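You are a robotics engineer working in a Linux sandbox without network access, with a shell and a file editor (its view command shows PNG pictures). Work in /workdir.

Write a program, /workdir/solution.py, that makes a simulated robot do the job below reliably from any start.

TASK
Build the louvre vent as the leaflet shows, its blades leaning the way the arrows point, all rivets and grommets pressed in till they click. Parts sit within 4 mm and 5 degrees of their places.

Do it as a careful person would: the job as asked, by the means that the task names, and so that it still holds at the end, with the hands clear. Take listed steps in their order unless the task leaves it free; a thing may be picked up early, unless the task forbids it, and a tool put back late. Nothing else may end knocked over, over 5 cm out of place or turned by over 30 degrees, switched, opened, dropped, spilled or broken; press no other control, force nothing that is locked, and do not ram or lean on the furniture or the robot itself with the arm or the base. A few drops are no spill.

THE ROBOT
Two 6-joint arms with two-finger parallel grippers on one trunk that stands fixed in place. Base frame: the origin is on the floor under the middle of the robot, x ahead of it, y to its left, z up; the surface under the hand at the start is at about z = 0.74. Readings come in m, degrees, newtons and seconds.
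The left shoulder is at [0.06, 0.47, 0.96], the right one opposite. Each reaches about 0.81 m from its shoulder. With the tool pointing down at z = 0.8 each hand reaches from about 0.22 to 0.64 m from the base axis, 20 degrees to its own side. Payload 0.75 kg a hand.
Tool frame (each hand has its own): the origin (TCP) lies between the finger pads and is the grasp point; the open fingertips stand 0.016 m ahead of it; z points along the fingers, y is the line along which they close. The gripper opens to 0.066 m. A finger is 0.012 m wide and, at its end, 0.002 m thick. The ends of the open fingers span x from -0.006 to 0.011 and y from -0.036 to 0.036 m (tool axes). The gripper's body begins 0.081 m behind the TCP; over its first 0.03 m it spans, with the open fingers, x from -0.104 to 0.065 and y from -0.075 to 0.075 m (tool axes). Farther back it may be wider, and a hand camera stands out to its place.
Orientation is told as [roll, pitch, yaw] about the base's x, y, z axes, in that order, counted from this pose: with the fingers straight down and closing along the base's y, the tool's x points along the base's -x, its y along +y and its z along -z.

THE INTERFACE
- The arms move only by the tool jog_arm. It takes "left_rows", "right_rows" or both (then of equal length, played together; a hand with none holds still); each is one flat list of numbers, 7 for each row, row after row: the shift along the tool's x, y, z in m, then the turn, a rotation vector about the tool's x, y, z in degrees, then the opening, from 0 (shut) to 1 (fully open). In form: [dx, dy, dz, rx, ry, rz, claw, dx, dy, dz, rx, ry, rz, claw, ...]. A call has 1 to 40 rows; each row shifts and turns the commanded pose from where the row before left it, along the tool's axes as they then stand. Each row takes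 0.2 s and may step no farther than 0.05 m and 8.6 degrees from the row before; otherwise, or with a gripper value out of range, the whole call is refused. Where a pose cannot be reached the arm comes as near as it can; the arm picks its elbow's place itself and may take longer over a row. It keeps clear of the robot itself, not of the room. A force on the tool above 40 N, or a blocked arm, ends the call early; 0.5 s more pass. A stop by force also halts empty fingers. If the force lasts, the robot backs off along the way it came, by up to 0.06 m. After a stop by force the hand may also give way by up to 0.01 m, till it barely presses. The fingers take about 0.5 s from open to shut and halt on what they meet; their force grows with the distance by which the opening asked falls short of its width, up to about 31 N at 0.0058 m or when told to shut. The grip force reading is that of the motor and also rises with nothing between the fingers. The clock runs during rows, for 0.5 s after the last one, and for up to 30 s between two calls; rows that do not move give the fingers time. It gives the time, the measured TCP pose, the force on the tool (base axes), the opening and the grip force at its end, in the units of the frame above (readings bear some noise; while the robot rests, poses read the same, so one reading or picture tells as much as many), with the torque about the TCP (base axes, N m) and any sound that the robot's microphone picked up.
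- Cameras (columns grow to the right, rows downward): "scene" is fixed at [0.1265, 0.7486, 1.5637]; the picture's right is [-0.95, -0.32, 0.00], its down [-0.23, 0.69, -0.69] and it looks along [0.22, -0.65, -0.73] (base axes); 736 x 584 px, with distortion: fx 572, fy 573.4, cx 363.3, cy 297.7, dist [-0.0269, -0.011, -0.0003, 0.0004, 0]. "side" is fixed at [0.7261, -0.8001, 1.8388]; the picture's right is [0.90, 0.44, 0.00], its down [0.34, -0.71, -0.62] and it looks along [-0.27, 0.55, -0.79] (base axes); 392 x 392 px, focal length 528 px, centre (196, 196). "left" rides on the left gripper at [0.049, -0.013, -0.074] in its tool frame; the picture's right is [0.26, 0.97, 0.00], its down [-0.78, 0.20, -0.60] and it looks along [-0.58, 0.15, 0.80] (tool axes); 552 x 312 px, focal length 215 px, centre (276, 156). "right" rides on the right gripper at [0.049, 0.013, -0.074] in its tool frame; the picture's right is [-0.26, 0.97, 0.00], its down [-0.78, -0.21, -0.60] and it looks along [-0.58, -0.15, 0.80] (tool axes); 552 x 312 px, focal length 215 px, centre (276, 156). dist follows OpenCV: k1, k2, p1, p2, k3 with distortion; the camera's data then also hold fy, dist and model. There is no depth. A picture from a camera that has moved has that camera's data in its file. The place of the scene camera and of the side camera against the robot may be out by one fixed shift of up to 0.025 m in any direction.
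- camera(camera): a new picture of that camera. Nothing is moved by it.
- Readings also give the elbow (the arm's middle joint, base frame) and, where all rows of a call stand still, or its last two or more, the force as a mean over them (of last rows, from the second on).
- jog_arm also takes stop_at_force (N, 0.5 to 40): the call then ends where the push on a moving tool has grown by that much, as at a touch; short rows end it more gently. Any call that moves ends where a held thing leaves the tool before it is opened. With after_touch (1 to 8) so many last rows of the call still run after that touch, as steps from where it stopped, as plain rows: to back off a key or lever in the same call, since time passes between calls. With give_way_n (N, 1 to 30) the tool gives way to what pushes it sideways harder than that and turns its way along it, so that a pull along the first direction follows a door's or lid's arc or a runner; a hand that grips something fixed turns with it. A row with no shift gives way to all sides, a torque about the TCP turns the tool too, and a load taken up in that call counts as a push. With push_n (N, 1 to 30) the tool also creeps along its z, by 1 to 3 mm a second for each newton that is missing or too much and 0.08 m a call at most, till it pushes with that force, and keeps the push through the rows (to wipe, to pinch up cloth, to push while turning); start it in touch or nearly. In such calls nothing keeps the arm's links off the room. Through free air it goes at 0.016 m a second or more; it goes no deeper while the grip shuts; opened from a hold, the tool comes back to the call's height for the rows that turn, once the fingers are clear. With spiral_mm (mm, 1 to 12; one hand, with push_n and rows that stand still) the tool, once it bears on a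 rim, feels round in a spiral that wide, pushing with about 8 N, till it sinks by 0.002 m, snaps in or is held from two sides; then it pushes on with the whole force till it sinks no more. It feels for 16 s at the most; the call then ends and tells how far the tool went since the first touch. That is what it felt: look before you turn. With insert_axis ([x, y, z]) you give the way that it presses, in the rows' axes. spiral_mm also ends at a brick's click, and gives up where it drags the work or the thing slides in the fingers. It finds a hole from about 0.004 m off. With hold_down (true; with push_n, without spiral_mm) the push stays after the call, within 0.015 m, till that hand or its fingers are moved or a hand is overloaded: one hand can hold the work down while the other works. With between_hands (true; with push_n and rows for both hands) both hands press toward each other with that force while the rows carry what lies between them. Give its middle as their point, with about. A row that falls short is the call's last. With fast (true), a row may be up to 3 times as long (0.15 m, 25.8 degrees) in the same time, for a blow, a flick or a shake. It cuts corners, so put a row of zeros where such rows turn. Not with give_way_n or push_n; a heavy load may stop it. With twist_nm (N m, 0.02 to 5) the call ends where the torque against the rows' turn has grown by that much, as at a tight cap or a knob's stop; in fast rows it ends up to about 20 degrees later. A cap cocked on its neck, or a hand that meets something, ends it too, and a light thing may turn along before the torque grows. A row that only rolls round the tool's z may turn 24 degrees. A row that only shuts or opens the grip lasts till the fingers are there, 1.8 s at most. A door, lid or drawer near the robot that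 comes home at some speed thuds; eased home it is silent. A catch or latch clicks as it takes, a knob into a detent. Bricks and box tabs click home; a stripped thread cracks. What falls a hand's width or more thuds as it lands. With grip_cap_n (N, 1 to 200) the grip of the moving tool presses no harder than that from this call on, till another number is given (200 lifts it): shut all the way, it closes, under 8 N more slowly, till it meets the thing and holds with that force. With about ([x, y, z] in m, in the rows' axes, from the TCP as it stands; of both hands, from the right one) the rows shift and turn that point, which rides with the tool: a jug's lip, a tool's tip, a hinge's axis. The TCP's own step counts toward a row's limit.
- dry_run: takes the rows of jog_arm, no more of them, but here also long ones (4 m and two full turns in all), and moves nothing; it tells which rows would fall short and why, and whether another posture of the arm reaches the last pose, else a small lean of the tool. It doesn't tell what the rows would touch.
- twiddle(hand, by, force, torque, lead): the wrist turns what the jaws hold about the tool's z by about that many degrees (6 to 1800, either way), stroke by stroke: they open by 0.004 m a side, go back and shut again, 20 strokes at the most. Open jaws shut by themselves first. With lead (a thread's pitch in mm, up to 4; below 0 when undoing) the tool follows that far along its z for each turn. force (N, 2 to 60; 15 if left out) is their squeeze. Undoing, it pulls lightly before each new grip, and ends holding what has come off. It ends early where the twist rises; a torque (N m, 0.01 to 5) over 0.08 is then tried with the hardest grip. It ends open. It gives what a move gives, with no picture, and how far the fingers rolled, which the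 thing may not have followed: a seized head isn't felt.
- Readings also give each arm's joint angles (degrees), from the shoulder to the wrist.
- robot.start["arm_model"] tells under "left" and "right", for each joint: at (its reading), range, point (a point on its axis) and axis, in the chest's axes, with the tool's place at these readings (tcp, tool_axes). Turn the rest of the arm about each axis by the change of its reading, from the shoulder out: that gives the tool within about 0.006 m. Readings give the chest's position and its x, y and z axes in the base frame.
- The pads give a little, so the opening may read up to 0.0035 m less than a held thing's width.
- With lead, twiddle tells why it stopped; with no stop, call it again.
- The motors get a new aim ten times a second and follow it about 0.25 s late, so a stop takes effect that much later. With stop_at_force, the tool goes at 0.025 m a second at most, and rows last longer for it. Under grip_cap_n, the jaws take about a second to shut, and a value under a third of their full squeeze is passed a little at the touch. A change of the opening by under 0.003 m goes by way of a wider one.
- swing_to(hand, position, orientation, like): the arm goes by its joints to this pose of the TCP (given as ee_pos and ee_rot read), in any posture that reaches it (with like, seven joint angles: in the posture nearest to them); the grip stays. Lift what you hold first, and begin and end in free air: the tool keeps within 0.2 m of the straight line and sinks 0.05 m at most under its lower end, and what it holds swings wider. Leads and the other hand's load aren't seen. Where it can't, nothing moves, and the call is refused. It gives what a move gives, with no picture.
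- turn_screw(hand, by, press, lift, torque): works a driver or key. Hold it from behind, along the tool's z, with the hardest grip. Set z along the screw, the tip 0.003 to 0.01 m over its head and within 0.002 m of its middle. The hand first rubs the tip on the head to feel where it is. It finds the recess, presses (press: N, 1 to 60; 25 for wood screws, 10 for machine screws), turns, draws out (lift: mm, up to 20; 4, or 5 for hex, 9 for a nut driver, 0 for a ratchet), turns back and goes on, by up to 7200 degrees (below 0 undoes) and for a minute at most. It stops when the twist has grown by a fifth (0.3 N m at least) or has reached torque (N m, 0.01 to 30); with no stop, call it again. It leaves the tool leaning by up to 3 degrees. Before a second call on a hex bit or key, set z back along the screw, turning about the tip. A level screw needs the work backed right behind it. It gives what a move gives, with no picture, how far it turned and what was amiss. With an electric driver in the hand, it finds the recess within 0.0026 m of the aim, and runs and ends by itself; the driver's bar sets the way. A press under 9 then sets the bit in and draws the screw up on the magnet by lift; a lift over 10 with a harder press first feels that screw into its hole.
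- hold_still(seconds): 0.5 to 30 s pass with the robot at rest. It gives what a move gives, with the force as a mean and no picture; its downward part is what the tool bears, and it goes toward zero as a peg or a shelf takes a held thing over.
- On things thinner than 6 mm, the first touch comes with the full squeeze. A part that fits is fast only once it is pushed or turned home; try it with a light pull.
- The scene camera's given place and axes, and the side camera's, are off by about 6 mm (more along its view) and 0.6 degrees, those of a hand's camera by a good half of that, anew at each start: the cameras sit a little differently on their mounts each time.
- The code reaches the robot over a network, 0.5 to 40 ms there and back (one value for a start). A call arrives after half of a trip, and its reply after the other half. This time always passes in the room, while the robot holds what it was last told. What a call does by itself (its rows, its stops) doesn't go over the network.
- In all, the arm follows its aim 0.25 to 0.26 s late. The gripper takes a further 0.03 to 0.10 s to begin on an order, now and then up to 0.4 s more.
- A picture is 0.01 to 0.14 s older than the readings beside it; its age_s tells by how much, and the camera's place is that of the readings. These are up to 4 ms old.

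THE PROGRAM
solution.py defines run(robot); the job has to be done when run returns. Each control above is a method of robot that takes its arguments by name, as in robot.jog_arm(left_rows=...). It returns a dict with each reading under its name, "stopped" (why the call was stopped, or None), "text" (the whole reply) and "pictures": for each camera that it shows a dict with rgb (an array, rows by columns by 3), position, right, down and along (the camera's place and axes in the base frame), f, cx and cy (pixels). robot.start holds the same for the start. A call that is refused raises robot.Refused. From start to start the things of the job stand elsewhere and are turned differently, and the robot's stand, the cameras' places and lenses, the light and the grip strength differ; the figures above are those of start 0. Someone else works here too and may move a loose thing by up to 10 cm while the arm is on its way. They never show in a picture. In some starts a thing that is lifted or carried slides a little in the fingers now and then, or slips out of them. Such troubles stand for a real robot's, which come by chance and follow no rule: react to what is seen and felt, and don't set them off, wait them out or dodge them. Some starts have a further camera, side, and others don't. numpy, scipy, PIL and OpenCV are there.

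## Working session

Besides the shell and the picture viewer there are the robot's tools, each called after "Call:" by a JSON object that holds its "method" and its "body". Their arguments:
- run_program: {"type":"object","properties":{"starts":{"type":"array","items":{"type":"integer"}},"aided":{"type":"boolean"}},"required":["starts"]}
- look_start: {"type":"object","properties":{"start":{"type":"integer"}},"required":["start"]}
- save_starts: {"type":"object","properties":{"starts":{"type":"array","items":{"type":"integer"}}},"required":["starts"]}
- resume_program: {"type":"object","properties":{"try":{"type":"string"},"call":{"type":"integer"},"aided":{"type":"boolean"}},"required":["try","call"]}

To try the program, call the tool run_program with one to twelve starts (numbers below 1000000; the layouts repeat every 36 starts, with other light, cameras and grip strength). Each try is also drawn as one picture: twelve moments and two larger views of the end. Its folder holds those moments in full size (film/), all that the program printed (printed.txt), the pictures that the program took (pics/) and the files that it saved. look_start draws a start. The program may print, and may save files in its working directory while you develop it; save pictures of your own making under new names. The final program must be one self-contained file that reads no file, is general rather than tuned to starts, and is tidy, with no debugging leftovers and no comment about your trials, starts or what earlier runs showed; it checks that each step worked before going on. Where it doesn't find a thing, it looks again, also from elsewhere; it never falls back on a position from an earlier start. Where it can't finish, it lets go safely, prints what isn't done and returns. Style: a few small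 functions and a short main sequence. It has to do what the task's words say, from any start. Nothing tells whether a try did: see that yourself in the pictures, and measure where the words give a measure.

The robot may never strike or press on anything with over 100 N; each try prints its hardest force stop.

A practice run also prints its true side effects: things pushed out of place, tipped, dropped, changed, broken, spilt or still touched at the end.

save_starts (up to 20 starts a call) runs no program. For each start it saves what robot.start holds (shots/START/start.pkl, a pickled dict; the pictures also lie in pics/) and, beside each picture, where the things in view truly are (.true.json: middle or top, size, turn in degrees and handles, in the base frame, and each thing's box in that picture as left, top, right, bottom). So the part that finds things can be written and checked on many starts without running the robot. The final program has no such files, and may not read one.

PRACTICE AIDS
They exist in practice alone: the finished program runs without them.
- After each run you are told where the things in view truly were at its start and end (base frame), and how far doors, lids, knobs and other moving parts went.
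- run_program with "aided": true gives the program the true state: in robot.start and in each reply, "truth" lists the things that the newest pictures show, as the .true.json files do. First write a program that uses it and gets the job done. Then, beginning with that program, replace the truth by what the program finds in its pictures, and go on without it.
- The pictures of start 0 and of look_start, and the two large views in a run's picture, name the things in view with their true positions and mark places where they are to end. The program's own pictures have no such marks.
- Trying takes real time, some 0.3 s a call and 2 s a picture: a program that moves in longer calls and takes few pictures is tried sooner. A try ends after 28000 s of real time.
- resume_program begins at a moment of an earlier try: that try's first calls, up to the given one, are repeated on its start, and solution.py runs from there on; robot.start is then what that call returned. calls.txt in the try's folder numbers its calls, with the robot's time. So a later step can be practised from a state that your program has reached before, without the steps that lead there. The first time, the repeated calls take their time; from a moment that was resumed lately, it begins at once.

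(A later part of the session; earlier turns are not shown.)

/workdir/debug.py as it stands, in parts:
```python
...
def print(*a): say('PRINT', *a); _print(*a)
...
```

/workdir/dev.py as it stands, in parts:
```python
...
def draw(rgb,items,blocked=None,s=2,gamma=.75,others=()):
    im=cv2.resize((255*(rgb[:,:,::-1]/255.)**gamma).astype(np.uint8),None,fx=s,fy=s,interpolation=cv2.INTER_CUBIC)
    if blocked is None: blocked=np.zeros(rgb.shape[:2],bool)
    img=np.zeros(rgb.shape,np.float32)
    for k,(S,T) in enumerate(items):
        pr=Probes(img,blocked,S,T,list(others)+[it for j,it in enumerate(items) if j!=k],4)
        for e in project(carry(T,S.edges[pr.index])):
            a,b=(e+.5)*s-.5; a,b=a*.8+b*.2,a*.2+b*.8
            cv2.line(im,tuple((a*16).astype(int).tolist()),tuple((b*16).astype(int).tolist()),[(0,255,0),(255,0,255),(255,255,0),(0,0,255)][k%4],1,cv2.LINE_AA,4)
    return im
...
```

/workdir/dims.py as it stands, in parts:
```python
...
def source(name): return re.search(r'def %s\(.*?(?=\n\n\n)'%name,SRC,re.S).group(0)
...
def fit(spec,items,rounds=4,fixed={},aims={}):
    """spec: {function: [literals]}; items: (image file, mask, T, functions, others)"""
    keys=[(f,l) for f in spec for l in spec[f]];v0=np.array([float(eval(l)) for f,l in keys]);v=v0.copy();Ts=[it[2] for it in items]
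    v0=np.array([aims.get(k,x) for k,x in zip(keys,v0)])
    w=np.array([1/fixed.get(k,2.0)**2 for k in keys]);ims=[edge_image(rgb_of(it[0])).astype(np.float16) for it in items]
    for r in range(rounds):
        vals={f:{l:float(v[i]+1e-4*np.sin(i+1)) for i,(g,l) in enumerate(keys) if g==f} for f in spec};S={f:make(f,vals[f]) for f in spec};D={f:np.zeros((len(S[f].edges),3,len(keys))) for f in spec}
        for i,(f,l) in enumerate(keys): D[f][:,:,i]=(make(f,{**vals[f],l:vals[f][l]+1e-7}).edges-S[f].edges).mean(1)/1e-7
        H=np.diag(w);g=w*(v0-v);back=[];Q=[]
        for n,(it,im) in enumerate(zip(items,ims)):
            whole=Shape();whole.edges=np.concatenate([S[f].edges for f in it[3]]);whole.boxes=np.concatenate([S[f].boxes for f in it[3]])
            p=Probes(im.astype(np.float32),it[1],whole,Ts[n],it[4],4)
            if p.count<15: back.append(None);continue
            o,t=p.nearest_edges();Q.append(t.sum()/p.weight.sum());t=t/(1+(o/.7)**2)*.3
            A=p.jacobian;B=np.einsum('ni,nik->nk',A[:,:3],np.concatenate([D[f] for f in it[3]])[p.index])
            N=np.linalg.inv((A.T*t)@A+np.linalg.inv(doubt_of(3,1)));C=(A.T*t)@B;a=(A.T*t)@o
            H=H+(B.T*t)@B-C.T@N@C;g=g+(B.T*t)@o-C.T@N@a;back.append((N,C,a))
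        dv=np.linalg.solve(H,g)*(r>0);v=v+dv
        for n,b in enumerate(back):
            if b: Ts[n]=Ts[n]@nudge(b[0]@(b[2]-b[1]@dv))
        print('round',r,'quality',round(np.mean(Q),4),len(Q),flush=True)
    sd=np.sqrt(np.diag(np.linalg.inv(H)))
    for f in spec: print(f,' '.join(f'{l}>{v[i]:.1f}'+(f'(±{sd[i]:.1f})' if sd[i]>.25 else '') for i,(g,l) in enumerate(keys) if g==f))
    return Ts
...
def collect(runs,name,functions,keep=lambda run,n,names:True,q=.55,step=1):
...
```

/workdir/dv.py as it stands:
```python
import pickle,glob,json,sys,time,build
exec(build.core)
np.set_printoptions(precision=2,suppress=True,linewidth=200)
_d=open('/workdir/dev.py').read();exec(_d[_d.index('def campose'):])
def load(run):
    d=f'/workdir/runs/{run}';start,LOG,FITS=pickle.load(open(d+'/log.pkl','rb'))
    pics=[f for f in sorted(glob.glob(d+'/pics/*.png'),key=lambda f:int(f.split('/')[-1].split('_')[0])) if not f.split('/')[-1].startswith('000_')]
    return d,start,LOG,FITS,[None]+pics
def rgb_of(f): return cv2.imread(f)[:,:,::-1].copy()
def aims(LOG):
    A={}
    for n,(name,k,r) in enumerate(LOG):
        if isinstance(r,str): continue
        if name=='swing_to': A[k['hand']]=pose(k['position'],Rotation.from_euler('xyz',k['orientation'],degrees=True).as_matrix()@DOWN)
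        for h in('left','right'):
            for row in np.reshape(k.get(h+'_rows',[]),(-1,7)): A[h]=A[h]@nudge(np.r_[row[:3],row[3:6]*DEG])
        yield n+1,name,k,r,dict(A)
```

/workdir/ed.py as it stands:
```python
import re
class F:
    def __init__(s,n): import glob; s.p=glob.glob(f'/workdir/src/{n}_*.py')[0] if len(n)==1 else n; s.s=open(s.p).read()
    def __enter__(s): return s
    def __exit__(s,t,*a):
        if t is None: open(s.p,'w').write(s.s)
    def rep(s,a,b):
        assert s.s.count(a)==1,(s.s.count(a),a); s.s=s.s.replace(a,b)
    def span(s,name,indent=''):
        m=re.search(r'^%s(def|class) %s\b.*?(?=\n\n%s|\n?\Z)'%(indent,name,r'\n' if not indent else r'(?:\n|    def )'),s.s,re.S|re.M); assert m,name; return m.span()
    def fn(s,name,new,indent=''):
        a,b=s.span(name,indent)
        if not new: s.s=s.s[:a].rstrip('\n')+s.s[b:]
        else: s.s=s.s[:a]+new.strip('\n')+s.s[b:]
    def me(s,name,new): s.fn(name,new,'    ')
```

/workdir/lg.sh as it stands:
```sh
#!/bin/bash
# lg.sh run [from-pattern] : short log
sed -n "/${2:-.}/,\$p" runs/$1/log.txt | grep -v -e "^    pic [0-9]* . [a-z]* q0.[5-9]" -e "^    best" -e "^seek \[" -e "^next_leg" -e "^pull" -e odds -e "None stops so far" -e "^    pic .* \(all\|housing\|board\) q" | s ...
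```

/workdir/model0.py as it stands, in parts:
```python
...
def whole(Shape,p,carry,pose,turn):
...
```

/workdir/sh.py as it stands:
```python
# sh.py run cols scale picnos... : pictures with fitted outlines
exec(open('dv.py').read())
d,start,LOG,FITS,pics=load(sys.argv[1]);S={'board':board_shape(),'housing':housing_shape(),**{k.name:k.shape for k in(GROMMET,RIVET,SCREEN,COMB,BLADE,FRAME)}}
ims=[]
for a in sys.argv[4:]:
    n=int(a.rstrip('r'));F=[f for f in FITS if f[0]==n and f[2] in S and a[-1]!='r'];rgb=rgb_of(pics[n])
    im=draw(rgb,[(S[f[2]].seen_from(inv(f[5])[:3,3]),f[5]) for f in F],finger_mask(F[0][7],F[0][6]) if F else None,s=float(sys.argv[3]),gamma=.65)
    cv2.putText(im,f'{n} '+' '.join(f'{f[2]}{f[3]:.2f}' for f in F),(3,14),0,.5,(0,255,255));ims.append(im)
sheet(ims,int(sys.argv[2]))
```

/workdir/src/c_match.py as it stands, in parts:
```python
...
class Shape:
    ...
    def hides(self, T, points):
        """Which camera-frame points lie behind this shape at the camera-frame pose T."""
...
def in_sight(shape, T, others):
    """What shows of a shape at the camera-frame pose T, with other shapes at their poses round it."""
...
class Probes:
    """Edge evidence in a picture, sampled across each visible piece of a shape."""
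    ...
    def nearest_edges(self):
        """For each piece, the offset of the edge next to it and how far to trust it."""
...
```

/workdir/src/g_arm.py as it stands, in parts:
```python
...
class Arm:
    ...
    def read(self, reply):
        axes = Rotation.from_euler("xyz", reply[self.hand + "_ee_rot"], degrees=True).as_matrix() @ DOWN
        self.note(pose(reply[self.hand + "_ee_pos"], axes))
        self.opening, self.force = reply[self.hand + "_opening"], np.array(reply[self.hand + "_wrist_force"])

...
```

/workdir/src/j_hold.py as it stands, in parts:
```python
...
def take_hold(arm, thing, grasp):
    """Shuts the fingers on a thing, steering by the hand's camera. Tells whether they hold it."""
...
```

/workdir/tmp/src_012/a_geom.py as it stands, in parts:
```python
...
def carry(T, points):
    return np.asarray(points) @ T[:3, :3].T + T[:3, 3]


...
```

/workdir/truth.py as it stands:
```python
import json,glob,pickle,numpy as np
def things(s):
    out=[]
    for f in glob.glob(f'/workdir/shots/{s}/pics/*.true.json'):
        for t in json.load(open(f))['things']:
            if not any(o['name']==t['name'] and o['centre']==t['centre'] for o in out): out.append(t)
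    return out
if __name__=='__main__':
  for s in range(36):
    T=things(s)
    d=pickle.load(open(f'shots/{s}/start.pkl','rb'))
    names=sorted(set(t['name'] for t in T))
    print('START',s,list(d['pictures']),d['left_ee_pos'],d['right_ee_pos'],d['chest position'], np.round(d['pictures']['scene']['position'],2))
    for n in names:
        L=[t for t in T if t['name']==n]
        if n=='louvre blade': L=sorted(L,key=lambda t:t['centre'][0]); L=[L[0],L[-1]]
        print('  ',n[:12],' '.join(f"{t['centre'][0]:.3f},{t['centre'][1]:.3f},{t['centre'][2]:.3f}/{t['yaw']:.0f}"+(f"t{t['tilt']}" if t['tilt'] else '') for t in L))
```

```bash
cd /workdir && ./lg.sh 013_start3 "next_move.*screen" | head -220
```

```text
next_move [50 t98] screen right cost 8.1 lean 10>10 from [42 -285.5 0] to [-186 0 46.5] final False
take_hold [56 t109] True screen opening 11.0 err [-0.5 -0.1 -1.1 0 -0.2 -0.2]
 pic 15 r screen WIDE q0.40/0.69 [0.2 -0.3 -7.4 0.3 0.6 0.4]
 lined [63 t122] [0.7 0.5 0.3 0 -0.1 -0.1]
 at 0 lag 0.2 [0.3 -0.3 0 0 -0.1 -0.1] F [1 2 6]
sits [68 t128] True screen [0.2 -0.4 0.4 0.1 -0.8 0]
next_move [68 t128] screen left cost 1.4 lean 11>10 from [-185.8 -0.4 46.9] to [0 0 10] final True
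take_hold [76 t151] True screen opening 10.9 err [0 -0.8 -0.6 0.1 0.2 0.1]
 lined [89 t173] [0 0 -0.9 0.1 0 0.1]
 at 61 lag 1.3 [0.7 -0.2 0.4 -0.5 -0.1 0] F [2 -2 2]
 at 45 lag -1.5 [0.2 0.4 -2.1 0.3 0 0.3] F [-3 4 1]
 at 30 lag 0.9 [0.2 -1 0.4 0.3 0.1 0.1] F [1 0 2]
 at 12 lag 0.5 [1.7 -1 -0.2 0.3 0.2 0.3] F [6 -6 -1]
 at 1 lag 1.9 [0.3 -1 1.6 -0.2 0 -0.2] F [0 1 1]
sits [109 t191] True screen [0.7 -0.2 0.6 0.1 -0.4 -0.4]
next_move [109 t191] comb right cost 2.0 lean 20>20 from [-155 -0.5 0] to [0 -86 13] final True
take_hold [116 t210] True comb opening 10.2 err [0.3 -0.1 -0.2 0 0.1 0.1]
 lined [124 t225] [0.1 -0.7 0.1 0 0.1 -0.2]
 at 44 lag -0.4 [1.3 -0.1 -0.5 0.3 -0.1 -0.1] F [2 2 1]
 at 43 lag -1.5 [0.3 0.1 -1.5 -0.2 0 0] F [7 12 -2]
 at 34 lag 2.5 [0.3 0.7 2.3 0.2 -0.1 0.1] F [1 2 1]
 at 24 lag 1.2 [0.1 -0.2 1.2 0.2 0 0] F [2 2 2]
 at 16 lag 0.7 [0.1 0 0.6 0.1 0 0] F [0 0 1]
sits [144 t241] True comb [-0.4 -0.3 2 0.2 0.5 0]
next_move [144 t241] comb left cost 2.8 lean 0>0 from [-210 -0.5 0] to [0 86 13] final True
take_hold [152 t266] True comb opening 10.0 err [-0.2 -0.4 -0.8 -0.2 0.1 -0.1]
 lined [161 t286] [0.5 0.6 0.1 0.2 -0.1 0.1]
 at 44 lag 0.1 [-0.2 0.2 -0.3 0.3 0.2 0.1] F [2 -1 1]
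 at 43 lag -1.4 [0.9 -0.7 -1.4 0 0 0] F [7 -6 -2]
 at 34 lag -2.8 [0.4 -0.6 -3 0 0.1 -0.1] F [0 0 1]
 at 24 lag -1.0 [0.2 -0.2 -1.2 0 0.2 -0.1] F [1 -2 1]
 at 16 lag -0.4 [0.2 -0.3 -0.7 -0.1 0.2 0] F [0 -1 1]
sits [181 t301] True comb [0 0.5 2.1 0.2 -0.3 0]
next_move [181 t301] blade right cost 4.1 lean 10>37 from [-65 -285.5 0] to [-1.3 0 31.5] final True
 pic 72 r comb q0.36/0.55 [0 0 0 0 0 0]
 pic 73 r comb WIDE q0.40/0.59 [0.5 2.2 -2.7 -0.3 0.4 0.2]
take_hold [189 t321] True blade opening 2.3 err [0.3 -0.1 -0.3 -0.2 -0.2 0]
 pic 76 r blade WIDE q0.63/0.71 [6.3 2.5 0.5 3.8 -7.7 0.3]
 lined [201 t344] [0.4 -0.8 0.6 -0.1 0 -0.2]
 pic 79 l blade WIDE q0.55/0.70 [-6.8 2.7 2.1 0.6 8.4 -0.6]
 at 34 lag 7.1 [-6.2 2.4 3.9 0.1 8.8 0.1] F [-9 -15 7]
 pic 81 l blade WIDE q0.58/0.69 [3.8 2.2 0.5 0.5 -4.4 -0.4]
 at 34 lag -10.1 [7.7 0 -7.9 0.1 -4.1 0.5] F [4 12 4]
 at 27 lag -2.5 [2.5 -0.3 -2.1 0.1 0.5 0.6] F [-2 -7 0]
 at 18 lag -0.4 [1 -0.4 0.1 -0.2 0.4 0.3] F [-3 -9 1]
 pic 86 r comb q0.35/0.38 [0 0 0 0 0 0]
 at 10 lag -1.1 [1.5 -0.4 -0.3 -0.2 0.3 0.3] F [-4 -8 2]
sits [221 t364] True blade [0.5 -0.5 2.6 -0.3 -0.2 0.7]
next_move [221 t364] blade right cost 3.8 lean 10>37 from [-96 -285.5 0] to [-25.2 -0.1 31.5] final True
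 pic 90 r comb q0.33/0.35 [0 0 0 0 0 0]
 pic 91 r comb q0.18/0.30 [0 0 0 0 0 0]
take_hold [232 t386] True blade opening 2.0 err [-1.1 0.5 0 -0.1 0.1 0]
 lined [242 t406] [0.3 -0.8 0.9 -0.1 0.1 -0.3]
 at 34 lag 1.6 [-0.3 0.6 1.2 0.2 0 0.2] F [-4 -8 0]
 at 27 lag 0.8 [0.2 0.7 0.5 0.3 0 0.1] F [-3 -8 0]
 at 18 lag 1.1 [0 0.9 0.6 0.4 0 0.1] F [-4 -8 2]
 at 10 lag 1.6 [-0.5 -0.1 1.4 0.2 0.1 0] F [-3 -8 1]
sits [259 t423] True blade [0 -0.1 1.5 0.2 -0.8 -0.2]
next_move [259 t423] blade right cost 3.7 lean 10>37 from [-127 -285.5 0] to [-49.6 -0.3 31.5] final True
take_hold [268 t443] True blade opening 2.3 err [0.9 0.6 0.2 -0.1 0 -0.2]
 lined [281 t467] [0.5 -0.1 -1.9 -0.2 0 0.3]
 at 34 lag -0.4 [1 1.5 -0.3 0.2 0.1 0.1] F [-4 -8 0]
 at 27 lag 0.5 [0.4 -0.1 0.4 0.3 0.2 0.1] F [-3 -7 1]
 at 18 lag -0.3 [1 0.5 -0.1 0.2 0 0.2] F [-4 -8 0]
 at 10 lag -0.5 [1.1 0.6 -0.2 0.2 0.1 0.1] F [-3 -8 1]
sits [298 t483] False blade [1.2 0.2 3 0 -1.2 -0.2]
TROUBLE [298 t483] put the blade does not sit in its place
PRINT the blade does not sit in its place
recover [298 t483] 
next_move [303 t502] blade right cost 11.1 lean 38>37 from [-49.6 -0.6 34.4] to [-49.6 -0.3 31.5] final True
take_hold [314 t529] True blade opening 2.0 err [-0.6 -2.1 -0.5 0.3 0 -0.2]
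 lined [326 t548] [-0.2 0.4 -0.7 0.1 0.1 0.2]
 at 34 lag -2.4 [2.4 0.8 -1.8 0.3 -0.6 0.1] F [-3 -9 1]
 at 27 lag -1.7 [2.1 -0.5 -1.2 0.2 -0.3 0.2] F [-2 -7 2]
 at 18 lag 2.0 [-0.2 -0.5 1.3 0.4 -0.4 0.4] F [-3 -5 4]
 at 10 lag -0.1 [0.8 -0.2 -0.1 0.2 0 0.2] F [-3 -7 2]
sits [343 t564] True blade [0 -0.2 0.9 0.3 -0.6 -0.2]
next_move [343 t564] blade right cost 5.8 lean 20>40 from [-158 -285.5 0] to [70.1 0.3 31.5] final True
 pic 139 r comb q0.42/0.43 [0 0 0 0 0 0]
 pic 140 r comb q0.41/0.43 [0 0 0 0 0 0]
take_hold [352 t584] True blade opening 2.3 err [-0.1 0 0.3 0 -0.1 -0.1]
 lined [361 t604] [0.2 -0.6 -0.4 -0.1 0 -0.1]
 at 34 lag 0.1 [1.6 -1 0.9 -0.3 0 0] F [-6 -7 1]
 at 27 lag -0.4 [1.4 -1.1 0.4 0 -0.1 0.1] F [-4 -6 0]
 at 18 lag -0.1 [1.3 0.2 0.7 -0.2 0.1 0.1] F [-6 -9 0]
 at 10 lag 0.3 [1 -1.7 0.5 -0.1 0.2 -0.4] F [-5 -6 0]
sits [378 t619] True blade [0.2 -0.4 1.3 0.2 -0.3 -0.2]
next_move [378 t619] blade right cost 5.1 lean 10>37 from [-189 -285.5 0] to [45.9 0.1 31.5] final True
 pic 155 r comb q0.26/0.36 [0 0 0 0 0 0]
take_hold [388 t642] True blade opening 2.2 err [0.1 0.1 -0.3 -0.1 0 0]
 lined [401 t667] [0.7 0.7 1.2 -0.1 -0.2 0.3]
 at 34 lag 1.2 [0.3 0.3 1 0.4 0.1 0] F [-4 -9 1]
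 at 27 lag 3.3 [-1 0.3 3.1 0.1 -0.3 0.1] F [-5 -7 1]
 at 27 lag 1.8 [-0.1 -0.1 1.9 -0.1 -0.3 0] F [-3 -1 1]
 at 18 lag 1.9 [-0.2 0 2.1 0.1 -0.1 0] F [-6 -7 1]
 at 10 lag 2.5 [-0.2 -0.2 2.4 0.3 0 0.1] F [-6 -8 2]
sits [421 t684] True blade [1.1 -0.2 1.3 0.2 -1.1 -0.2]
next_move [421 t684] blade right cost 4.3 lean 10>37 from [-220 -285.5 0] to [21.9 0.1 31.5] final True
take_hold [431 t706] True blade opening 2.3 err [0.8 -0.2 1.1 0.1 0 0.1]
 lined [440 t726] [0.1 -0.5 0.7 -0.1 -0.1 0.1]
 at 34 lag -0.2 [1 -2 -0.2 -0.3 -0.2 -0.1] F [-4 -8 1]
 at 27 lag -1.0 [1.7 -1.3 -0.2 -0.2 -0.2 0.1] F [-5 -8 0]
 at 18 lag 0.1 [1.3 -1.2 0.8 0 -0.3 0.2] F [-6 -8 1]
 at 10 lag 1.4 [0.7 -1.3 1.9 0.1 -0.5 0.2] F [-5 -8 2]
sits [457 t741] True blade [1.2 -0.2 2 -0.2 -0.6 0.2]
next_move [457 t741] frame left cost 9.7 lean 20>20 from [10.2 284.3 0.5] to [0 0 53] final True
take_hold [467 t767] True frame opening 23.1 err [0.7 -0.3 0.3 0.2 0.2 0.1]
 pic 192 r comb q0.45/0.54 [0 0 0 0 0 0]
 pic 192 r comb q0.47/0.46 [0 0 0 0 0 0]
 pic 194 r comb q0.40/0.44 [0 0 0 0 0 0]
 pic 194 r comb q0.47/0.53 [0 0 0.1 0 0 0]
 lined [477 t787] [-0.5 -0.6 -0.4 0 0 -0.1]
 pic 196 r comb q0.33/0.41 [0 0 0 0 0 0]
 pic 196 r comb q0.48/0.52 [0 0 0 0 0 0]
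 at 4 lag 5.0 [1.1 -0.7 2.3 -0.5 1 -0.1] F [0 -2 6]
 pic 198 r comb q0.32/0.40 [0 0 0 0 0 0]
 pic 198 r comb q0.42/0.47 [0 0 0 0 0 0]
 at 4 lag 6.5 [0.9 -0.8 1.5 0.6 2.1 -0.1] F [3 -6 12]
 pic 200 r comb q0.40/0.42 [0 0 0 0 0 0]
 pic 200 r comb q0.39/0.46 [0 0 0 0 0 0]
 lined [492 t803] [-0.3 -0.6 -0.4 -0.2 0 0.1] aside [-0.4 0.3]
 pic 202 r comb q0.34/0.37 [0 0 0 0 0 0]
 pic 202 r frame WIDE q0.61/0.68 [-0.1 -1.6 0.8 2.9 -0.1 0.8]
 pic 201 l frame WIDE q0.51/0.64 [2.9 1.7 -1.5 -2.5 1.8 -0.6]
 at 4 lag 5.0 [1.9 0 0.5 0.4 2 0.4] F [-2 2 3]
 pic 204 r comb q0.35/0.37 [0 0 0 0 0 0]
 pic 204 r frame WIDE q0.59/0.65 [-3.2 -0.6 -0.1 2.1 -1.2 0.9]
 pic 203 l frame WIDE q0.56/0.63 [3.2 0.6 0 -2 1.8 -1]
 at 4 lag 1.3 [1.1 0.7 -1.2 0.4 1 0] F [7 -9 -4]
 pic 206 r comb q0.30/0.34 [0 0 0 0 0 0]
 at 0 lag 2.7 [-1.7 0.1 1.9 -0.1 -0.3 -0.2] F [7 -10 -3]
 pic 207 r comb q0.33/0.36 [0 0 0 0 0 0]
sits [506 t816] True frame [-1.7 0.1 0.4 0.3 -0.4 0]
 pic 209 l frame q0.42/0.42 [0 0 0 0 0 0]
seek [511 t838] [[-215.0, 388.0, 13.0, 1.0, 0]]
next_move [511 t838] rivet left cost 3.2 lean 30>30 from [-215.3 387.9 12.7] to [94 -62 12] final True
 pic 211 l rivet WIDE q0.44/0.67 [1.1 4.3 0.4 -0.9 0.3 4.3]
take_hold [522 t861] True rivet opening 13.4 err [0.2 -0.5 -0.4 0 0 -0.1]
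 lined [534 t883] [0.5 -0.2 3.4 0 -0.1 0]
 at 7 lag 0.6 [0.1 0.5 0.5 0.1 -0.3 0] F [2 -1 2]
 at 3 lag 1.3 [1.1 0.3 1.2 0 -0.3 0] F [-6 6 1]
 at 0 lag 2.1 [1.2 0.1 2.1 -0.1 -0.3 -0.4] F [3 -1 2]
 !540 t889.5 None heard: snap
sits [545 t895] True rivet [0.3 -0.9 0 0.1 0.1 0]
seek [549 t912] [[12.0, 401.0, 12.0, 1.0, 0]]
next_move [549 t912] rivet left cost 0.3 lean 10>10 from [11.8 401 12.4] to [-94 -62 12] final True
take_hold [558 t925] False rivet opening 0.4 err [-0.5 1 0.1 -0.2 0 0]
TROUBLE [558 t925] pick the rivet is not where it was
PRINT the rivet is not where it was
recover [558 t925] 
seek [566 t948] [[12.0, 401.0, 13.0, 1.0, 0]]
next_move [566 t948] rivet left cost 0.2 lean 10>10 from [11.9 401.1 12.6] to [-94 -62 12] final True
take_hold [575 t960] False rivet opening 0.0 err [-0.7 0.9 -0.4 -0.2 -0.2 0.1]
TROUBLE [575 t960] pick the rivet is not where it was
PRINT the rivet is not where it was
 pic 225 l frame q0.42/0.42 [0 0 0 0 0 0]
seek [581 t975] [[-107.0, 288.0, 8.0, -0.0, 179]]
next_move [581 t975] rivet left cost 4.8 lean 40>50 from [-107.3 287.8 7.6] to [94 62 12] final True
take_hold [591 t992] True rivet opening 13.6 err [0 0 0.9 0 0.1 -0.2]
 lined [597 t1005] [-0.3 -0.7 -0.6 0 0.1 0.3]
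 at 7 lag 0.1 [1 -1.1 0.1 0 0 -0.1] F [-8 2 2]
 at 3 lag -0.4 [0.8 -0.6 -0.4 0 0 -0.2] F [0 0 2]
 at 0 lag 1.1 [0.6 -0.9 1 -0.2 0 0.1] F [2 0 5]
 !601 t1008.9 None heard: snap
sits [606 t1015] True rivet [0.1 0.4 0 0 0.1 0]
 pic 232 l frame q0.45/0.46 [0 0 0 0 0 0]
seek [610 t1030] [[12.0, 401.0, 13.0, 1.0, 0]]
next_move [610 t1030] rivet left cost 0.3 lean 10>10 from [11.5 401 12.8] to [-94 62 12] final True
take_hold [620 t1044] False rivet opening 0.0 err [0.6 0.8 0 -0.2 0.2 0.1]
TROUBLE [620 t1044] pick the rivet is not where it was
PRINT the rivet is not where it was
recover [620 t1044] 
seek [628 t1067] [[12.0, 401.0, 13.0, 1.0, 0]]
next_move [628 t1067] rivet left cost 0.3 lean 10>10 from [11.5 401.1 12.8] to [-94 62 12] final True
take_hold [636 t1080] False rivet opening 0.1 err [-0.8 -0.1 -0.1 0 -0.2 0.2]
TROUBLE [636 t1080] pick the rivet is not where it was
PRINT the rivet is not where it was
PRINT Not done, because the rivet is not where it was: fit rivets
```

```bash
cd /workdir && grep -l "left the tool" runs/*/log.txt runs/*/printed.txt runs/*/calls.txt 2>/dev/null; grep -h "left the tool" runs/*/log.txt | cut -c1-200; for r in runs/012_* runs/011_*; do echo $r $(grep -c "^take_hold.*True" $r/log.txt) $(grep -c TROUBLE $r/log.txt); grep TROUBLE $r/log.txt | cut -c1-110; done; ls runs/013_start26 runs/013_start26/film
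```

```text
runs/013_start15/log.txt
runs/013_start26/log.txt
runs/013_start8/log.txt
  ! call 321 t534.9 stopped in row 6 (left hand): the held thing left the tool; the commanded pose is now the measured one stopped in row 6 (left hand): the held thing left the tool; the commanded pos
  ! call 125 t225.3 stopped in row 10 (right hand): the held thing left the tool; the commanded pose is now the measured one stopped in row 10 (right hand): the held thing left the tool; the commanded
  ! call 119 t192.9 stopped in row 6 (right hand): the held thing left the tool; the commanded pose is now the measured one stopped in row 6 (right hand): the held thing left the tool; the commanded p
runs/012_start0 0 3
TROUBLE [call 438 t774] put the screen does not go in
TROUBLE [call 444 t783] next_move no hand can bring the comb to its place
TROUBLE [call 448 t789] next_move no hand can bring the comb to its place
runs/012_start13 0 3
TROUBLE [call 51 t163] check_hold the rivet is not seen at its place
TROUBLE [call 76 t226] take_hold the rivet is not where it was
TROUBLE [call 90 t254] check_hold the rivet is not seen at its place
runs/012_start22 0 1
TROUBLE [call 89 t262] seek a rivet was not found
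runs/012_start26 0 3
TROUBLE [call 284 t605] put the grommet does not go in
TROUBLE [call 483 t921] put the screen does not go in
TROUBLE [call 489 t929] next_move no hand can bring the comb to its place
runs/012_start3 0 1
TROUBLE [call 76 t217] seek a rivet was not found
runs/012_start34 0 1
TROUBLE [call 43 t165] seek the right arm was stopped
runs/012_start6 0 3
TROUBLE [call 25 t79] take_hold the rivet is not where it was
TROUBLE [call 259 t551] put the grommet does not go in
TROUBLE [call 442 t862] put the screen does not go in
runs/012_start8 0 3
TROUBLE [call 35 t115] take_hold the rivet is not where it was
TROUBLE [call 85 t198] check_hold the rivet is not seen in the hand
TROUBLE [call 391 t689] put the screen does not go in
runs/011_start15 0 3
TROUBLE [call 71 t140] check_hold the screen's place is not seen
TROUBLE [call 74 t145] next_move no hand can bring the comb to its place
TROUBLE [call 150 t270] put the blade does not sit in its place
runs/011_start34 0 2
TROUBLE [call 118 t200] press the grommet does not click
TROUBLE [call 128 t224] pick the screen was not gripped
runs/011_start35 0 1
TROUBLE [call 265 t458] press the rivet does not click
runs/011_start4 0 3
TROUBLE [call 73 t145] pick the screen was not gripped
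TROUBLE [call 76 t149] next_move no hand can bring the comb to its place
TROUBLE [call 121 t220] put the blade does not go in
runs/013_start26:
calls.txt
film
film.png
log.pkl
log.txt
pics
printed.txt
solution.py

runs/013_start26/film:
00_0s.png
01_27s.png
02_55s.png
03_66s.png
04_85s.png
05_104s.png
06_129s.png
07_152s.png
08_186s.png
09_211s.png
10_252s.png
11_289s.png
```

View /workdir/runs/013_start3/film.png

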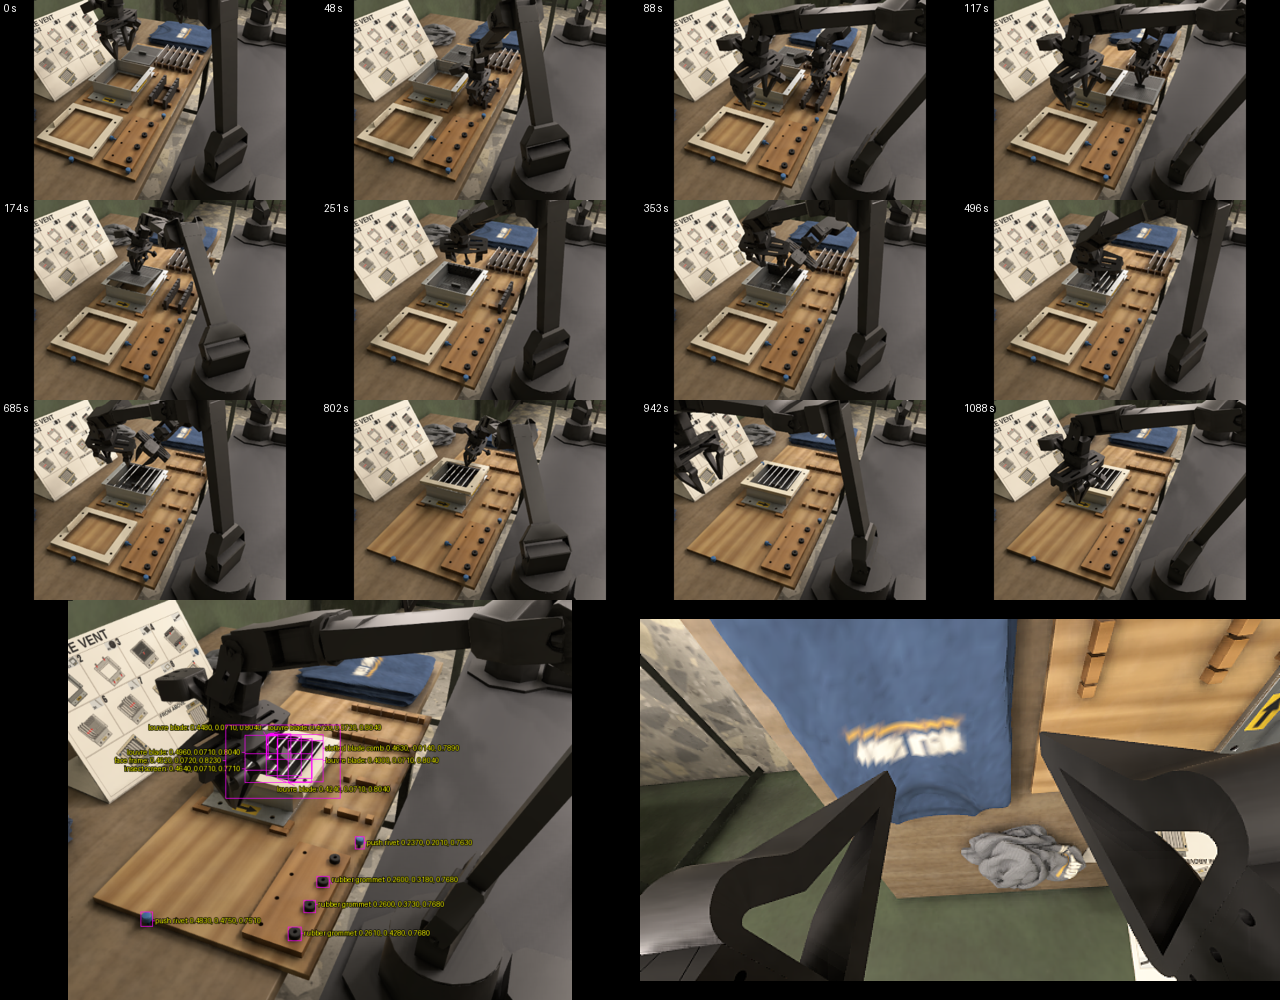

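```bash
cd /workdir && ./lg.sh 013_start15 "next_move.*comb" | grep -v "^ pic.*q0.[0-4]" | cut -c1-130 | head -120; echo ======; ./lg.sh 013_start34 | head -40 | cut -c1-260
```

```text
next_move [91 t169] comb right cost 0.9 lean 10>10 from [-155 -0.5 0] to [0 -86 13] final True
take_hold [99 t186] True comb opening 10.0 err [0.7 0.6 0.5 -0.2 0 0.3]
 lined [108 t204] [0 -0.1 -0.4 -0.1 -0.2 -0.2]
 at 44 lag -2.4 [-0.4 -0.9 -2.8 0.1 0.3 -0.2] F [1 2 1]
 at 43 lag -1.2 [0 0.2 -1.3 0.1 0.1 0] F [6 6 -3]
 at 34 lag -0.4 [-0.4 0.2 -0.7 0.1 0.2 0] F [1 1 2]
 at 24 lag -1.3 [-0.5 -0.3 -1.4 0 0 0.1] F [1 1 2]
 at 16 lag -1.4 [-0.8 0.1 -1.6 -0.1 0.1 0.1] F [1 1 1]
sits [128 t218] True comb [1.1 -0.3 1.7 0.4 -1.3 0]
next_move [128 t218] comb left cost 2.5 lean 10>10 from [-210 -0.5 0] to [0 86 13] final True
take_hold [140 t247] True comb opening 10.2 err [0.2 0.5 0 -0.1 0 0.1]
 lined [151 t268] [0.2 -0.5 -0.7 0 0 -0.3]
 at 44 lag -1.0 [-0.3 0.5 -1.5 0 0.3 0.1] F [0 0 1]
 at 43 lag -1.7 [1.2 -0.3 -1.7 -0.2 0 0] F [7 -9 -1]
 at 34 lag -1.0 [0.7 -0.5 -1.1 -0.1 -0.1 0.1] F [1 1 1]
 at 24 lag -0.8 [0.6 -0.2 -0.9 0 -0.1 0] F [2 -2 0]
 at 16 lag -1.0 [0.3 0 -1.1 0.2 -0.1 0.1] F [1 -1 2]
sits [171 t285] True comb [0.4 0.1 2.5 0.3 -0.5 -0.1]
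next_move [171 t285] blade right cost 3.9 lean 10>37 from [-65 -285.5 0] to [-1.7 0 31.5] final True
 pic 68 r blade WIDE q0.58/0.71 [1.8 -4 0.4 0 -2.6 0.5]
take_hold [181 t309] True blade opening 2.1 err [-0.9 0 -0.8 0 -0.3 -0.1]
 lined [190 t328] [0.5 -0.4 0.6 0.1 -0.1 0]
 at 34 lag 3.6 [-0.3 2.3 2.7 0.5 -0.5 0.6] F [-4 -5 3]
 at 34 lag 1.2 [2.5 -0.6 0.3 1.4 -0.4 0.6] F [-4 -4 3]
 at 27 lag 2.3 [0.7 1 1.2 0.8 0.1 0.9] F [-1 -6 2]
 at 18 lag 1.7 [0.3 -0.6 1.6 0.1 0.2 0.4] F [-2 -5 2]
 at 10 lag 1.5 [1 0.9 1.1 0.4 -0.2 0.7] F [-2 -6 1]
sits [210 t346] False blade [1.2 0 3.2 -0.3 -0.6 0.5]
TROUBLE [210 t346] put the blade does not sit in its place
PRINT the blade does not sit in its place
recover [210 t346] 
next_move [215 t362] blade right cost 6.2 lean 38>37 from [-2.1 -0.1 34.7] to [-1.7 0 31.5] final True
 pic 87 r blade WIDE q0.50/0.67 [-0.6 0 -3.6 0.1 2.1 -0.2]
take_hold [227 t390] False blade opening 0.3 err [-2.2 -5.1 -4.9 0.5 -0.4 0]
TROUBLE [227 t390] pick the blade is not where it was
PRINT the blade is not where it was
next_move [229 t394] blade right cost 3.9 lean 10>37 from [-96 -285.5 0] to [-25.8 -0.1 31.5] final True
take_hold [240 t412] True blade opening 2.5 err [-0.8 -0.4 -0.2 -0.1 -0.2 -0.1]
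 lined [253 t437] [0.2 0 0 0.1 0 -0.2]
 at 34 lag 0.3 [0.8 -0.2 0.4 0.1 -0.3 0.4] F [-2 -6 1]
 at 27 lag -0.2 [0.9 0.1 0.1 0.1 0.1 0.1] F [-2 -4 1]
 at 18 lag 0.3 [0.9 -0.1 0.3 0.3 0.1 0.2] F [-3 -5 3]
 at 10 lag 0.4 [1.1 0 0.2 0.5 0.1 0.3] F [-2 -5 1]
sits [270 t453] False blade [1.5 0 3.3 -0.2 -1 -0.1]
TROUBLE [270 t453] put the blade does not sit in its place
PRINT the blade does not sit in its place
recover [270 t453] 
next_move [275 t469] blade left cost 6.2 lean 38>37 from [-26.2 -0.2 34.9] to [-25.8 -0.1 31.5] final True
take_hold [286 t487] True blade opening 2.4 err [-1.5 2.1 -2.7 -0.3 -0.3 0.1]
 pic 107 l blade WIDE q0.54/0.68 [0.3 -2.1 -2.1 -2.8 2.1 -0.6]
 pic 110 r blade WIDE q0.57/0.66 [2 -1.8 2.4 -0.5 -3.8 0.7]
 lined [297 t505] [0.6 0.3 0 0 0 0.1]
 pic 111 l blade WIDE q0.58/0.67 [0.9 -0.7 -1.1 -0.9 1.9 0.1]
 at 34 lag 1.0 [2.6 -1 -0.2 -1.4 1.6 -1] F [-4 6 2]
 pic 114 r blade WIDE q0.60/0.67 [1.3 -6.4 3.9 -5.5 -2.9 -0.2]
 at 27 lag 14.5 [0.4 -9 4.3 -6 -1.6 -3.9] F [-2 8 2]
 pic 115 l blade WIDE q0.58/0.69 [3 3.8 3.1 6 -2 1.5]
 at 27 lag 5.6 [4.6 2.4 4.4 -3 -1.8 -1] F [-3 8 2]
 lined [317 t530] [-0.5 -1 -0.7 0.1 -0.2 -0.7] aside [-0.4 0.3]
 pic 120 r blade WIDE q0.54/0.67 [2.6 -4.5 0 -7.5 -3.1 -0.5]
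 at 34 lag 19.8 [-0.5 -8.9 9.5 -5.2 -3 -5.6] F [-5 9 4]
 !321 t534.9 stopped in row 6 (left hand): the held thing left the tool; the commanded pose is now the measured one stopped in row
TROUBLE [321 t535] put the left arm was stopped
PRINT the left arm was stopped
PRINT Not done, because the left arm was stopped: fit blades, fit frame, fit rivets
======
orient [9 t21] housing 3
seek [11 t27] [[11.0, 296.0, -0.0, 1.0, -1]]
orient [13 t40] frame -1
 !25 t68.3 stopped in row 4 (right hand): the force on the tool passed its limit at 46 N (the readings are from after the stop); the commanded pose is now the measured on
TROUBLE [25 t68] take_hold the right arm was stopped
PRINT the right arm was stopped
recover [25 t68] 
take_hold [39 t95] True board opening 14.0 err [0.3 -0.6 0.7 0 0.1 -0.2]
take_hold [56 t118] True board opening 14.0 err [-0.4 0.1 0 -0.3 0 -0.2]
slide_board [66 t131] [-4.2 -1.4 0 0 0 -0.2] board [467.2 -129.8 752.7] -0.2
next_move [66 t131] screen right cost 0.7 lean 10>10 from [42 -285.5 0] to [0 0 10] final True
take_hold [73 t145] True screen opening 11.0 err [0.1 0.1 0.2 0.1 0 -0.1]
 lined [81 t160] [-0.1 0 0.9 0 -0.1 -0.1]
 at 61 lag 0.1 [0.6 1.1 -0.1 0 -0.1 -0.2] F [0 0 2]
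 at 45 lag -0.0 [0.8 1.1 -0.2 0 -0.1 -0.1] F [1 1 1]
 at 30 lag -0.8 [1.2 0.4 -1 0 -0.1 0.1] F [1 1 2]
 at 12 lag -0.5 [-1.2 -0.4 -1.1 -0.2 -0.2 -0.2] F [-5 -5 0]
 at 1 lag 1.6 [0.2 0.9 0.6 0.4 -0.3 0.1] F [-2 -2 1]
sits [101 t179] True screen [1.1 0.6 0.5 0.2 -0.7 0.2]
next_move [101 t179] comb right cost 1.0 lean 10>10 from [-155 -0.5 0] to [0 -86 13] final True
take_hold [110 t198] True comb opening 10.1 err [-0.9 -0.2 -1.3 0.1 -0.4 -0.1]
 lined [119 t218] [-0.7 -0.4 -0.4 -0.2 0 0]
 at 44 lag 0.2 [0.7 0.7 0 0 0.1 0] F [1 1 0]
 at 43 lag -0.1 [1.1 0.7 -0.4 0 -0.2 -0.1] F [6 5 -2]
 at 34 lag 0.4 [1.1 1.5 0.2 0.2 -0.1 -0.1] F [0 1 1]
 at 24 lag 0.1 [1.3 1.4 -0.1 0.2 -0.2 0.1] F [1 1 1]
 at 16 lag 0.9 [1.1 1.8 0.7 0.2 -0.1 0.2] F [1 1 1]
 pic 51 r comb WIDE q0.63/0.70 [2.2 -2.1 3.5 -0.6 -4.3 0.2]
sits [139 t233] False comb [1.7 -0.8 4.5 -0.5 -4.3 0]
TROUBLE [139 t233] put the comb does not sit in its place
PRINT the comb does not sit in its place
recover [139 t233] 
next_move [144 t248] comb NO PLAN
TROUBLE [144 t248] bring the comb could not be brought to its place
PRINT the comb could not be brought to its place
PRINT Not done, because the comb could not be brought to its place: fit combs, fit blades, fit frame, fit rivets
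```

```bash
cd /workdir && cat > t.py <<'E'
exec(open('dv.py').read())
for run,a,b in(('013_start26',112,121),('013_start8',117,127),('013_start3',54,62)):
    d,start,LOG,FITS,pics=load(run);print(run)
    for n,(name,k,r) in enumerate(LOG,1):
        if a<=n<=b and name!='camera':
            h='left' if 'left_rows' in k else 'right'
            print(n,h,len(k.get(h+'_rows',[]))//7,r['t'],r[h+'_ee_pos'],r[h+'_opening'],r[h+'_finger_force'],r[h+'_wrist_force'],[l for l in r['text'].split('\n') if 'heard' in l],(r['stopped'] or '')[:30])
d,start,LOG,FITS,pics=load('013_start34')
for n,name,k,r,A in aims(LOG):
    if 14<=n<=27 and name!='camera':
        h='left' if 'left_rows' in k else 'right'
        print(n,h,len(k.get(h+'_rows',[]))//7,r['t'],r[h+'_ee_pos'],r[h+'_ee_rot'],A[h][:3,3].round(3),r[h+'_opening'],r[h+'_wrist_force'],r[h+'_joint angles'],(r['stopped'] or '')[:30])
E
python3 t.py; sed -n '/orient.*frame/,/TROUBLE/p' runs/013_start34/log.txt | cut -c1-200
```

```text
013_start26
112 right 3 201.6 [0.4623, -0.0191, 0.7881] 0.0169 0.1 [-5.1, -6.4, 0.4] [] 
113 right 6 203.4 [0.4621, -0.0194, 0.8083] 0.0169 0.1 [0.4, -0.1, -0.7] [] 
114 right 5 204.9 [0.462, -0.0191, 0.8197] 0.0369 0.2 [4.5, 6.8, 0.0] [] 
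117 left 19 210.6 [0.3464, 0.4151, 0.9829] 0.0659 0.2 [1.3, 0.1, 0.6] [] 
118 right 21 215.5 [0.3153, -0.0265, 0.8514] 0.0209 0.0 [0.8, 0.4, -0.6] [] 
120 right 6 217.6 [0.3165, -0.0297, 0.8221] 0.0209 0.1 [-0.6, -2.7, -0.7] [] 
013_start8
117 right 4 189.4 [0.3076, -0.1309, 0.8101] 0.0211 0.0 [1.2, 0.9, 0.3] [] 
118 right 3 190.7 [0.3076, -0.1308, 0.8101] 0.0102 27.7 [-0.1, 0.7, 1.9] [] 
119 right 6 192.9 [0.3069, -0.1307, 0.8293] 0.0 22.2 [-0.4, -0.7, -0.3] [] stopped in row 6 (right hand):
120 right 3 194.2 [0.307, -0.1306, 0.8294] 0.0059 0.1 [-0.4, -0.1, -0.4] [] 
121 right 6 195.9 [0.3092, -0.1276, 0.8686] 0.0059 0.0 [0.7, 2.1, -0.1] [] 
122 right 12 199.6 [0.3082, -0.1282, 0.9719] 0.0662 0.1 [-1.9, -1.8, -1.1] [] 
123 right 0 200.3 [0.3081, -0.1283, 0.9719] 0.0662 0.0 [-3.1, -3.5, -1.7] [] 
124 right 23 205.6 [0.4405, -0.1158, 0.9649] 0.0662 0.1 [2.3, 3.6, 1.9] [] 
126 right 21 211.4 [0.2879, -0.0976, 1.0204] 0.0662 0.0 [1.7, 3.1, 0.2] [] 
013_start3
55 right 6 107.8 [0.5112, -0.2171, 0.7769] 0.022 0.1 [-1.0, 0.8, -0.1] [] 
56 right 3 109.1 [0.5113, -0.217, 0.7769] 0.011 27.2 [3.0, 2.5, 0.4] [] 
57 right 6 110.9 [0.5105, -0.2177, 0.7962] 0.011 27.6 [1.0, 0.1, -0.6] [] 
58 right 27 117.3 [0.2893, 0.0651, 0.8475] 0.0109 27.4 [2.7, 7.0, -0.2] [] 
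60 right 4 119.2 [0.2866, 0.0654, 0.8403] 0.0109 27.2 [-0.5, -3.1, -1.4] [] 
62 right 4 120.9 [0.2863, 0.0655, 0.8345] 0.0109 26.9 [3.2, 7.8, -0.3] [] 
14 left 40 49.1 [0.3361, 0.3997, 0.9821] [-4.6, -9.0, -4.1] [0.34 0.4  0.99] 0.0662 [1.3, -0.7, -0.4] [12.0, -18.0, 0.0, 124.5, 3.7, 64.1, 6.2] 
15 left 1 49.8 [0.336, 0.3998, 0.9821] [-4.6, -9.0, -4.1] [0.34 0.4  0.99] 0.0662 [2.1, -1.2, -0.4] [11.9, -18.0, 0.0, 124.5, 3.7, 64.1, 6.2] 
16 right 27 55.9 [0.3656, -0.1695, 0.8194] [-0.1, -0.1, 1.6] [ 0.37 -0.17  0.83] 0.0244 [0.6, 1.7, 0.8] [44.6, 27.0, 0.0, 100.1, -0.1, 52.9, 43.0] 
18 right 7 58.2 [0.3547, -0.1717, 0.8146] [4.5, -4.3, 0.9] [ 0.34 -0.17  0.8 ] 0.0248 [2.6, -3.6, 24.9] [45.3, 23.3, 0.0, 108.2, 0.3, 42.3, 43.9] 
19 right 6 59.9 [0.3543, -0.1717, 0.8145] [4.2, -4.4, 0.8] [ 0.34 -0.17  0.8 ] 0.0244 [2.6, -2.3, 23.0] [45.4, 23.3, 0.0, 108.2, 0.0, 42.5, 44.4] 
20 right 6 61.6 [0.3543, -0.1715, 0.8143] [4.2, -4.5, 0.9] [ 0.34 -0.17  0.8 ] 0.0249 [2.1, -4.2, 28.3] [45.5, 23.4, 0.0, 108.2, -0.2, 42.4, 44.6] 
21 right 6 63.3 [0.3542, -0.1713, 0.8143] [4.1, -4.4, 1.2] [ 0.34 -0.17  0.79] 0.0249 [3.1, -4.8, 25.8] [45.5, 23.4, 0.0, 108.1, -0.1, 42.5, 44.2] 
22 right 6 65.1 [0.3541, -0.1713, 0.8141] [4.0, -4.4, 1.0] [ 0.34 -0.17  0.79] 0.0245 [4.2, -4.5, 27.4] [45.6, 23.4, 0.0, 108.1, -0.3, 42.6, 44.5] 
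23 right 6 66.8 [0.3539, -0.1712, 0.814] [3.9, -4.4, 1.2] [ 0.34 -0.17  0.79] 0.0245 [7.2, -2.4, 31.1] [45.6, 23.4, 0.0, 108.1, -0.3, 42.6, 44.4] 
25 right 6 68.3 [0.3548, -0.1713, 0.8152] [4.2, -4.6, 1.3] [ 0.34 -0.17  0.79] 0.0245 [-1.9, -2.6, 5.6] [45.5, 23.2, 0.0, 108.2, -0.3, 42.4, 44.2] stopped in row 4 (right hand):
26 right 3 69.4 [0.3546, -0.1704, 0.8156] [4.4, -4.6, 1.3] [ 0.34 -0.17  0.79] 0.0293 [0.1, 0.3, 3.1] [45.5, 23.2, 0.0, 108.1, 0.0, 42.4, 44.0] 
27 right 6 71.1 [0.3496, -0.1665, 0.8477] [4.6, -4.5, 1.8] [ 0.33 -0.17  0.82] 0.0296 [-0.3, 0.9, 0.7] [46.3, 19.3, 0.0, 106.9, 0.2, 47.3, 44.1] 
orient -> [call 13 t40] frame -1
next_leg -> [call 13 t40] right rail [-181.3  -54.7   21. ] leg [-44.8  -0.    0. ] left [-81.6   2.5  -0.    0.   -0.    0. ]
    pic 7 r all q0.71 [-23.5  -9.    4.1   2.3  -1.4  -0.7]
    pic 7 r board q0.69 [-0.1  0.2  0.4 -0.   0.1 -0.1]
    pic 8 r all q0.70 [-0.8 -0.2  0.9  0.2 -0.2  0. ]
    pic 8 r board q0.69 [-0. -0. -0.  0.  0.  0.]
  ! call 25 t68.3 stopped in row 4 (right hand): the force on the tool passed its limit at 46 N (the readings are from after the stop); the commanded pose is now the measured one stops so far: 1, the 
TROUBLE [call 25 t68] take_hold the right arm was stopped
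```

```bash
cd /workdir && export OMP_NUM_THREADS=1 OPENBLAS_NUM_THREADS=1 && python3 - <<'E'
exec(open('ed.py').read())
with F('dims.py') as f:
    f.rep("p=Probes(im.astype(np.float32),it[1],whole,Ts[n],it[4],4)\n","p=Probes(im.astype(np.float32),it[1],whole,Ts[n],4)\n")
    f.rep("o,t=p.nearest_edges();","o,t=p.nearest_edges();mid=carry(Ts[n],whole.edges[p.index].mean(1))\n            for sh,pl in it[4]: t=t*~sh.hides(pl,mid)\n            ")
with F('dev.py') as f:
    f.rep("pr=Probes(img,blocked,S,T,list(others)+[it for j,it in enumerate(items) if j!=k],4)","S=in_sight(S,T,list(others)+[it for j,it in enumerate(items) if j!=k]);pr=Probes(img,blocked,S,T,4) if len(S.edges) else None\n        if pr is None: continue")
E
cat > t.py <<'E'
exec(open('dims.py').read())
from truth import things
for t in things(0): print(t['name'],t.get('size'),t['centre'])
runs=[f'013_start{s}' for s in(0,3,8,13,15,22,34)]
it=collect(runs,'comb',['comb_shape'],q=.62,step=3);print(len(it))
fit({'comb_shape':['77.5','80.5','3','46','71.8','24','28','18','4.1','6','43.4','5.3']},it,5)
it=collect(runs,'blade',['blade_shape'],q=.62,step=3);print(len(it))
fit({'blade_shape':['1.3','90','30','72','46']},it,5)
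E
time python3 t.py
```

```text
insect screen [0.181, 0.153, 0.018] [0.567, -0.265, 0.761]
slotted blade comb [0.011, 0.162, 0.047] [0.37, 0.02, 0.775]
slotted blade comb [0.011, 0.162, 0.047] [0.315, 0.02, 0.775]
louvre blade [0.181, 0.003, 0.047] [0.305, -0.265, 0.775]
louvre blade [0.181, 0.003, 0.047] [0.336, -0.265, 0.775]
louvre blade [0.181, 0.003, 0.047] [0.367, -0.265, 0.775]
louvre blade [0.181, 0.003, 0.047] [0.398, -0.265, 0.775]
louvre blade [0.181, 0.003, 0.047] [0.429, -0.265, 0.775]
louvre blade [0.181, 0.003, 0.047] [0.46, -0.265, 0.775]
face frame [0.196, 0.212, 0.036] [0.527, 0.386, 0.77]
push rivet [0.015, 0.015, 0.022] [0.272, 0.297, 0.751]
rubber grommet [0.018, 0.018, 0.016] [0.32, 0.375, 0.768]
push rivet [0.015, 0.015, 0.022] [0.406, 0.191, 0.763]
rubber grommet [0.018, 0.018, 0.016] [0.32, 0.32, 0.768]
push rivet [0.015, 0.015, 0.022] [0.537, 0.219, 0.763]
rubber grommet [0.018, 0.018, 0.016] [0.32, 0.265, 0.768]
167
round 0 quality 0.5713 167
round 1 quality 0.5722 167
round 2 quality 0.5524 167
round 3 quality 0.553 167
round 4 quality 0.5536 167
comb_shape 77.5>77.4(±1.7) 80.5>80.7 3>3.1(±1.6) 46>46.2 71.8>71.6 24>23.9 28>28.5(±0.5) 18>18.6(±0.4) 4.1>3.8(±0.3) 6>6.3 43.4>44.4(±0.4) 5.3>5.3
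127
round 0 quality 0.6854 127
round 1 quality 0.6877 127
round 2 quality 0.6893 127
round 3 quality 0.689 127
round 4 quality 0.6885 127
blade_shape 1.3>1.3 90>89.7(±0.7) 30>30.7(±0.6) 72>72.1(±0.7) 46>46.3(±0.4)
real	0m23.056s
user	0m20.888s
sys	0m1.897s
```

```bash
cd /workdir && export OMP_NUM_THREADS=1 OPENBLAS_NUM_THREADS=1 && python3 sh.py 013_start3 2 1.6 74 75 76 79 80 87 && cp tmp/a.png tmp/b.png
```

```text
(no output)
```

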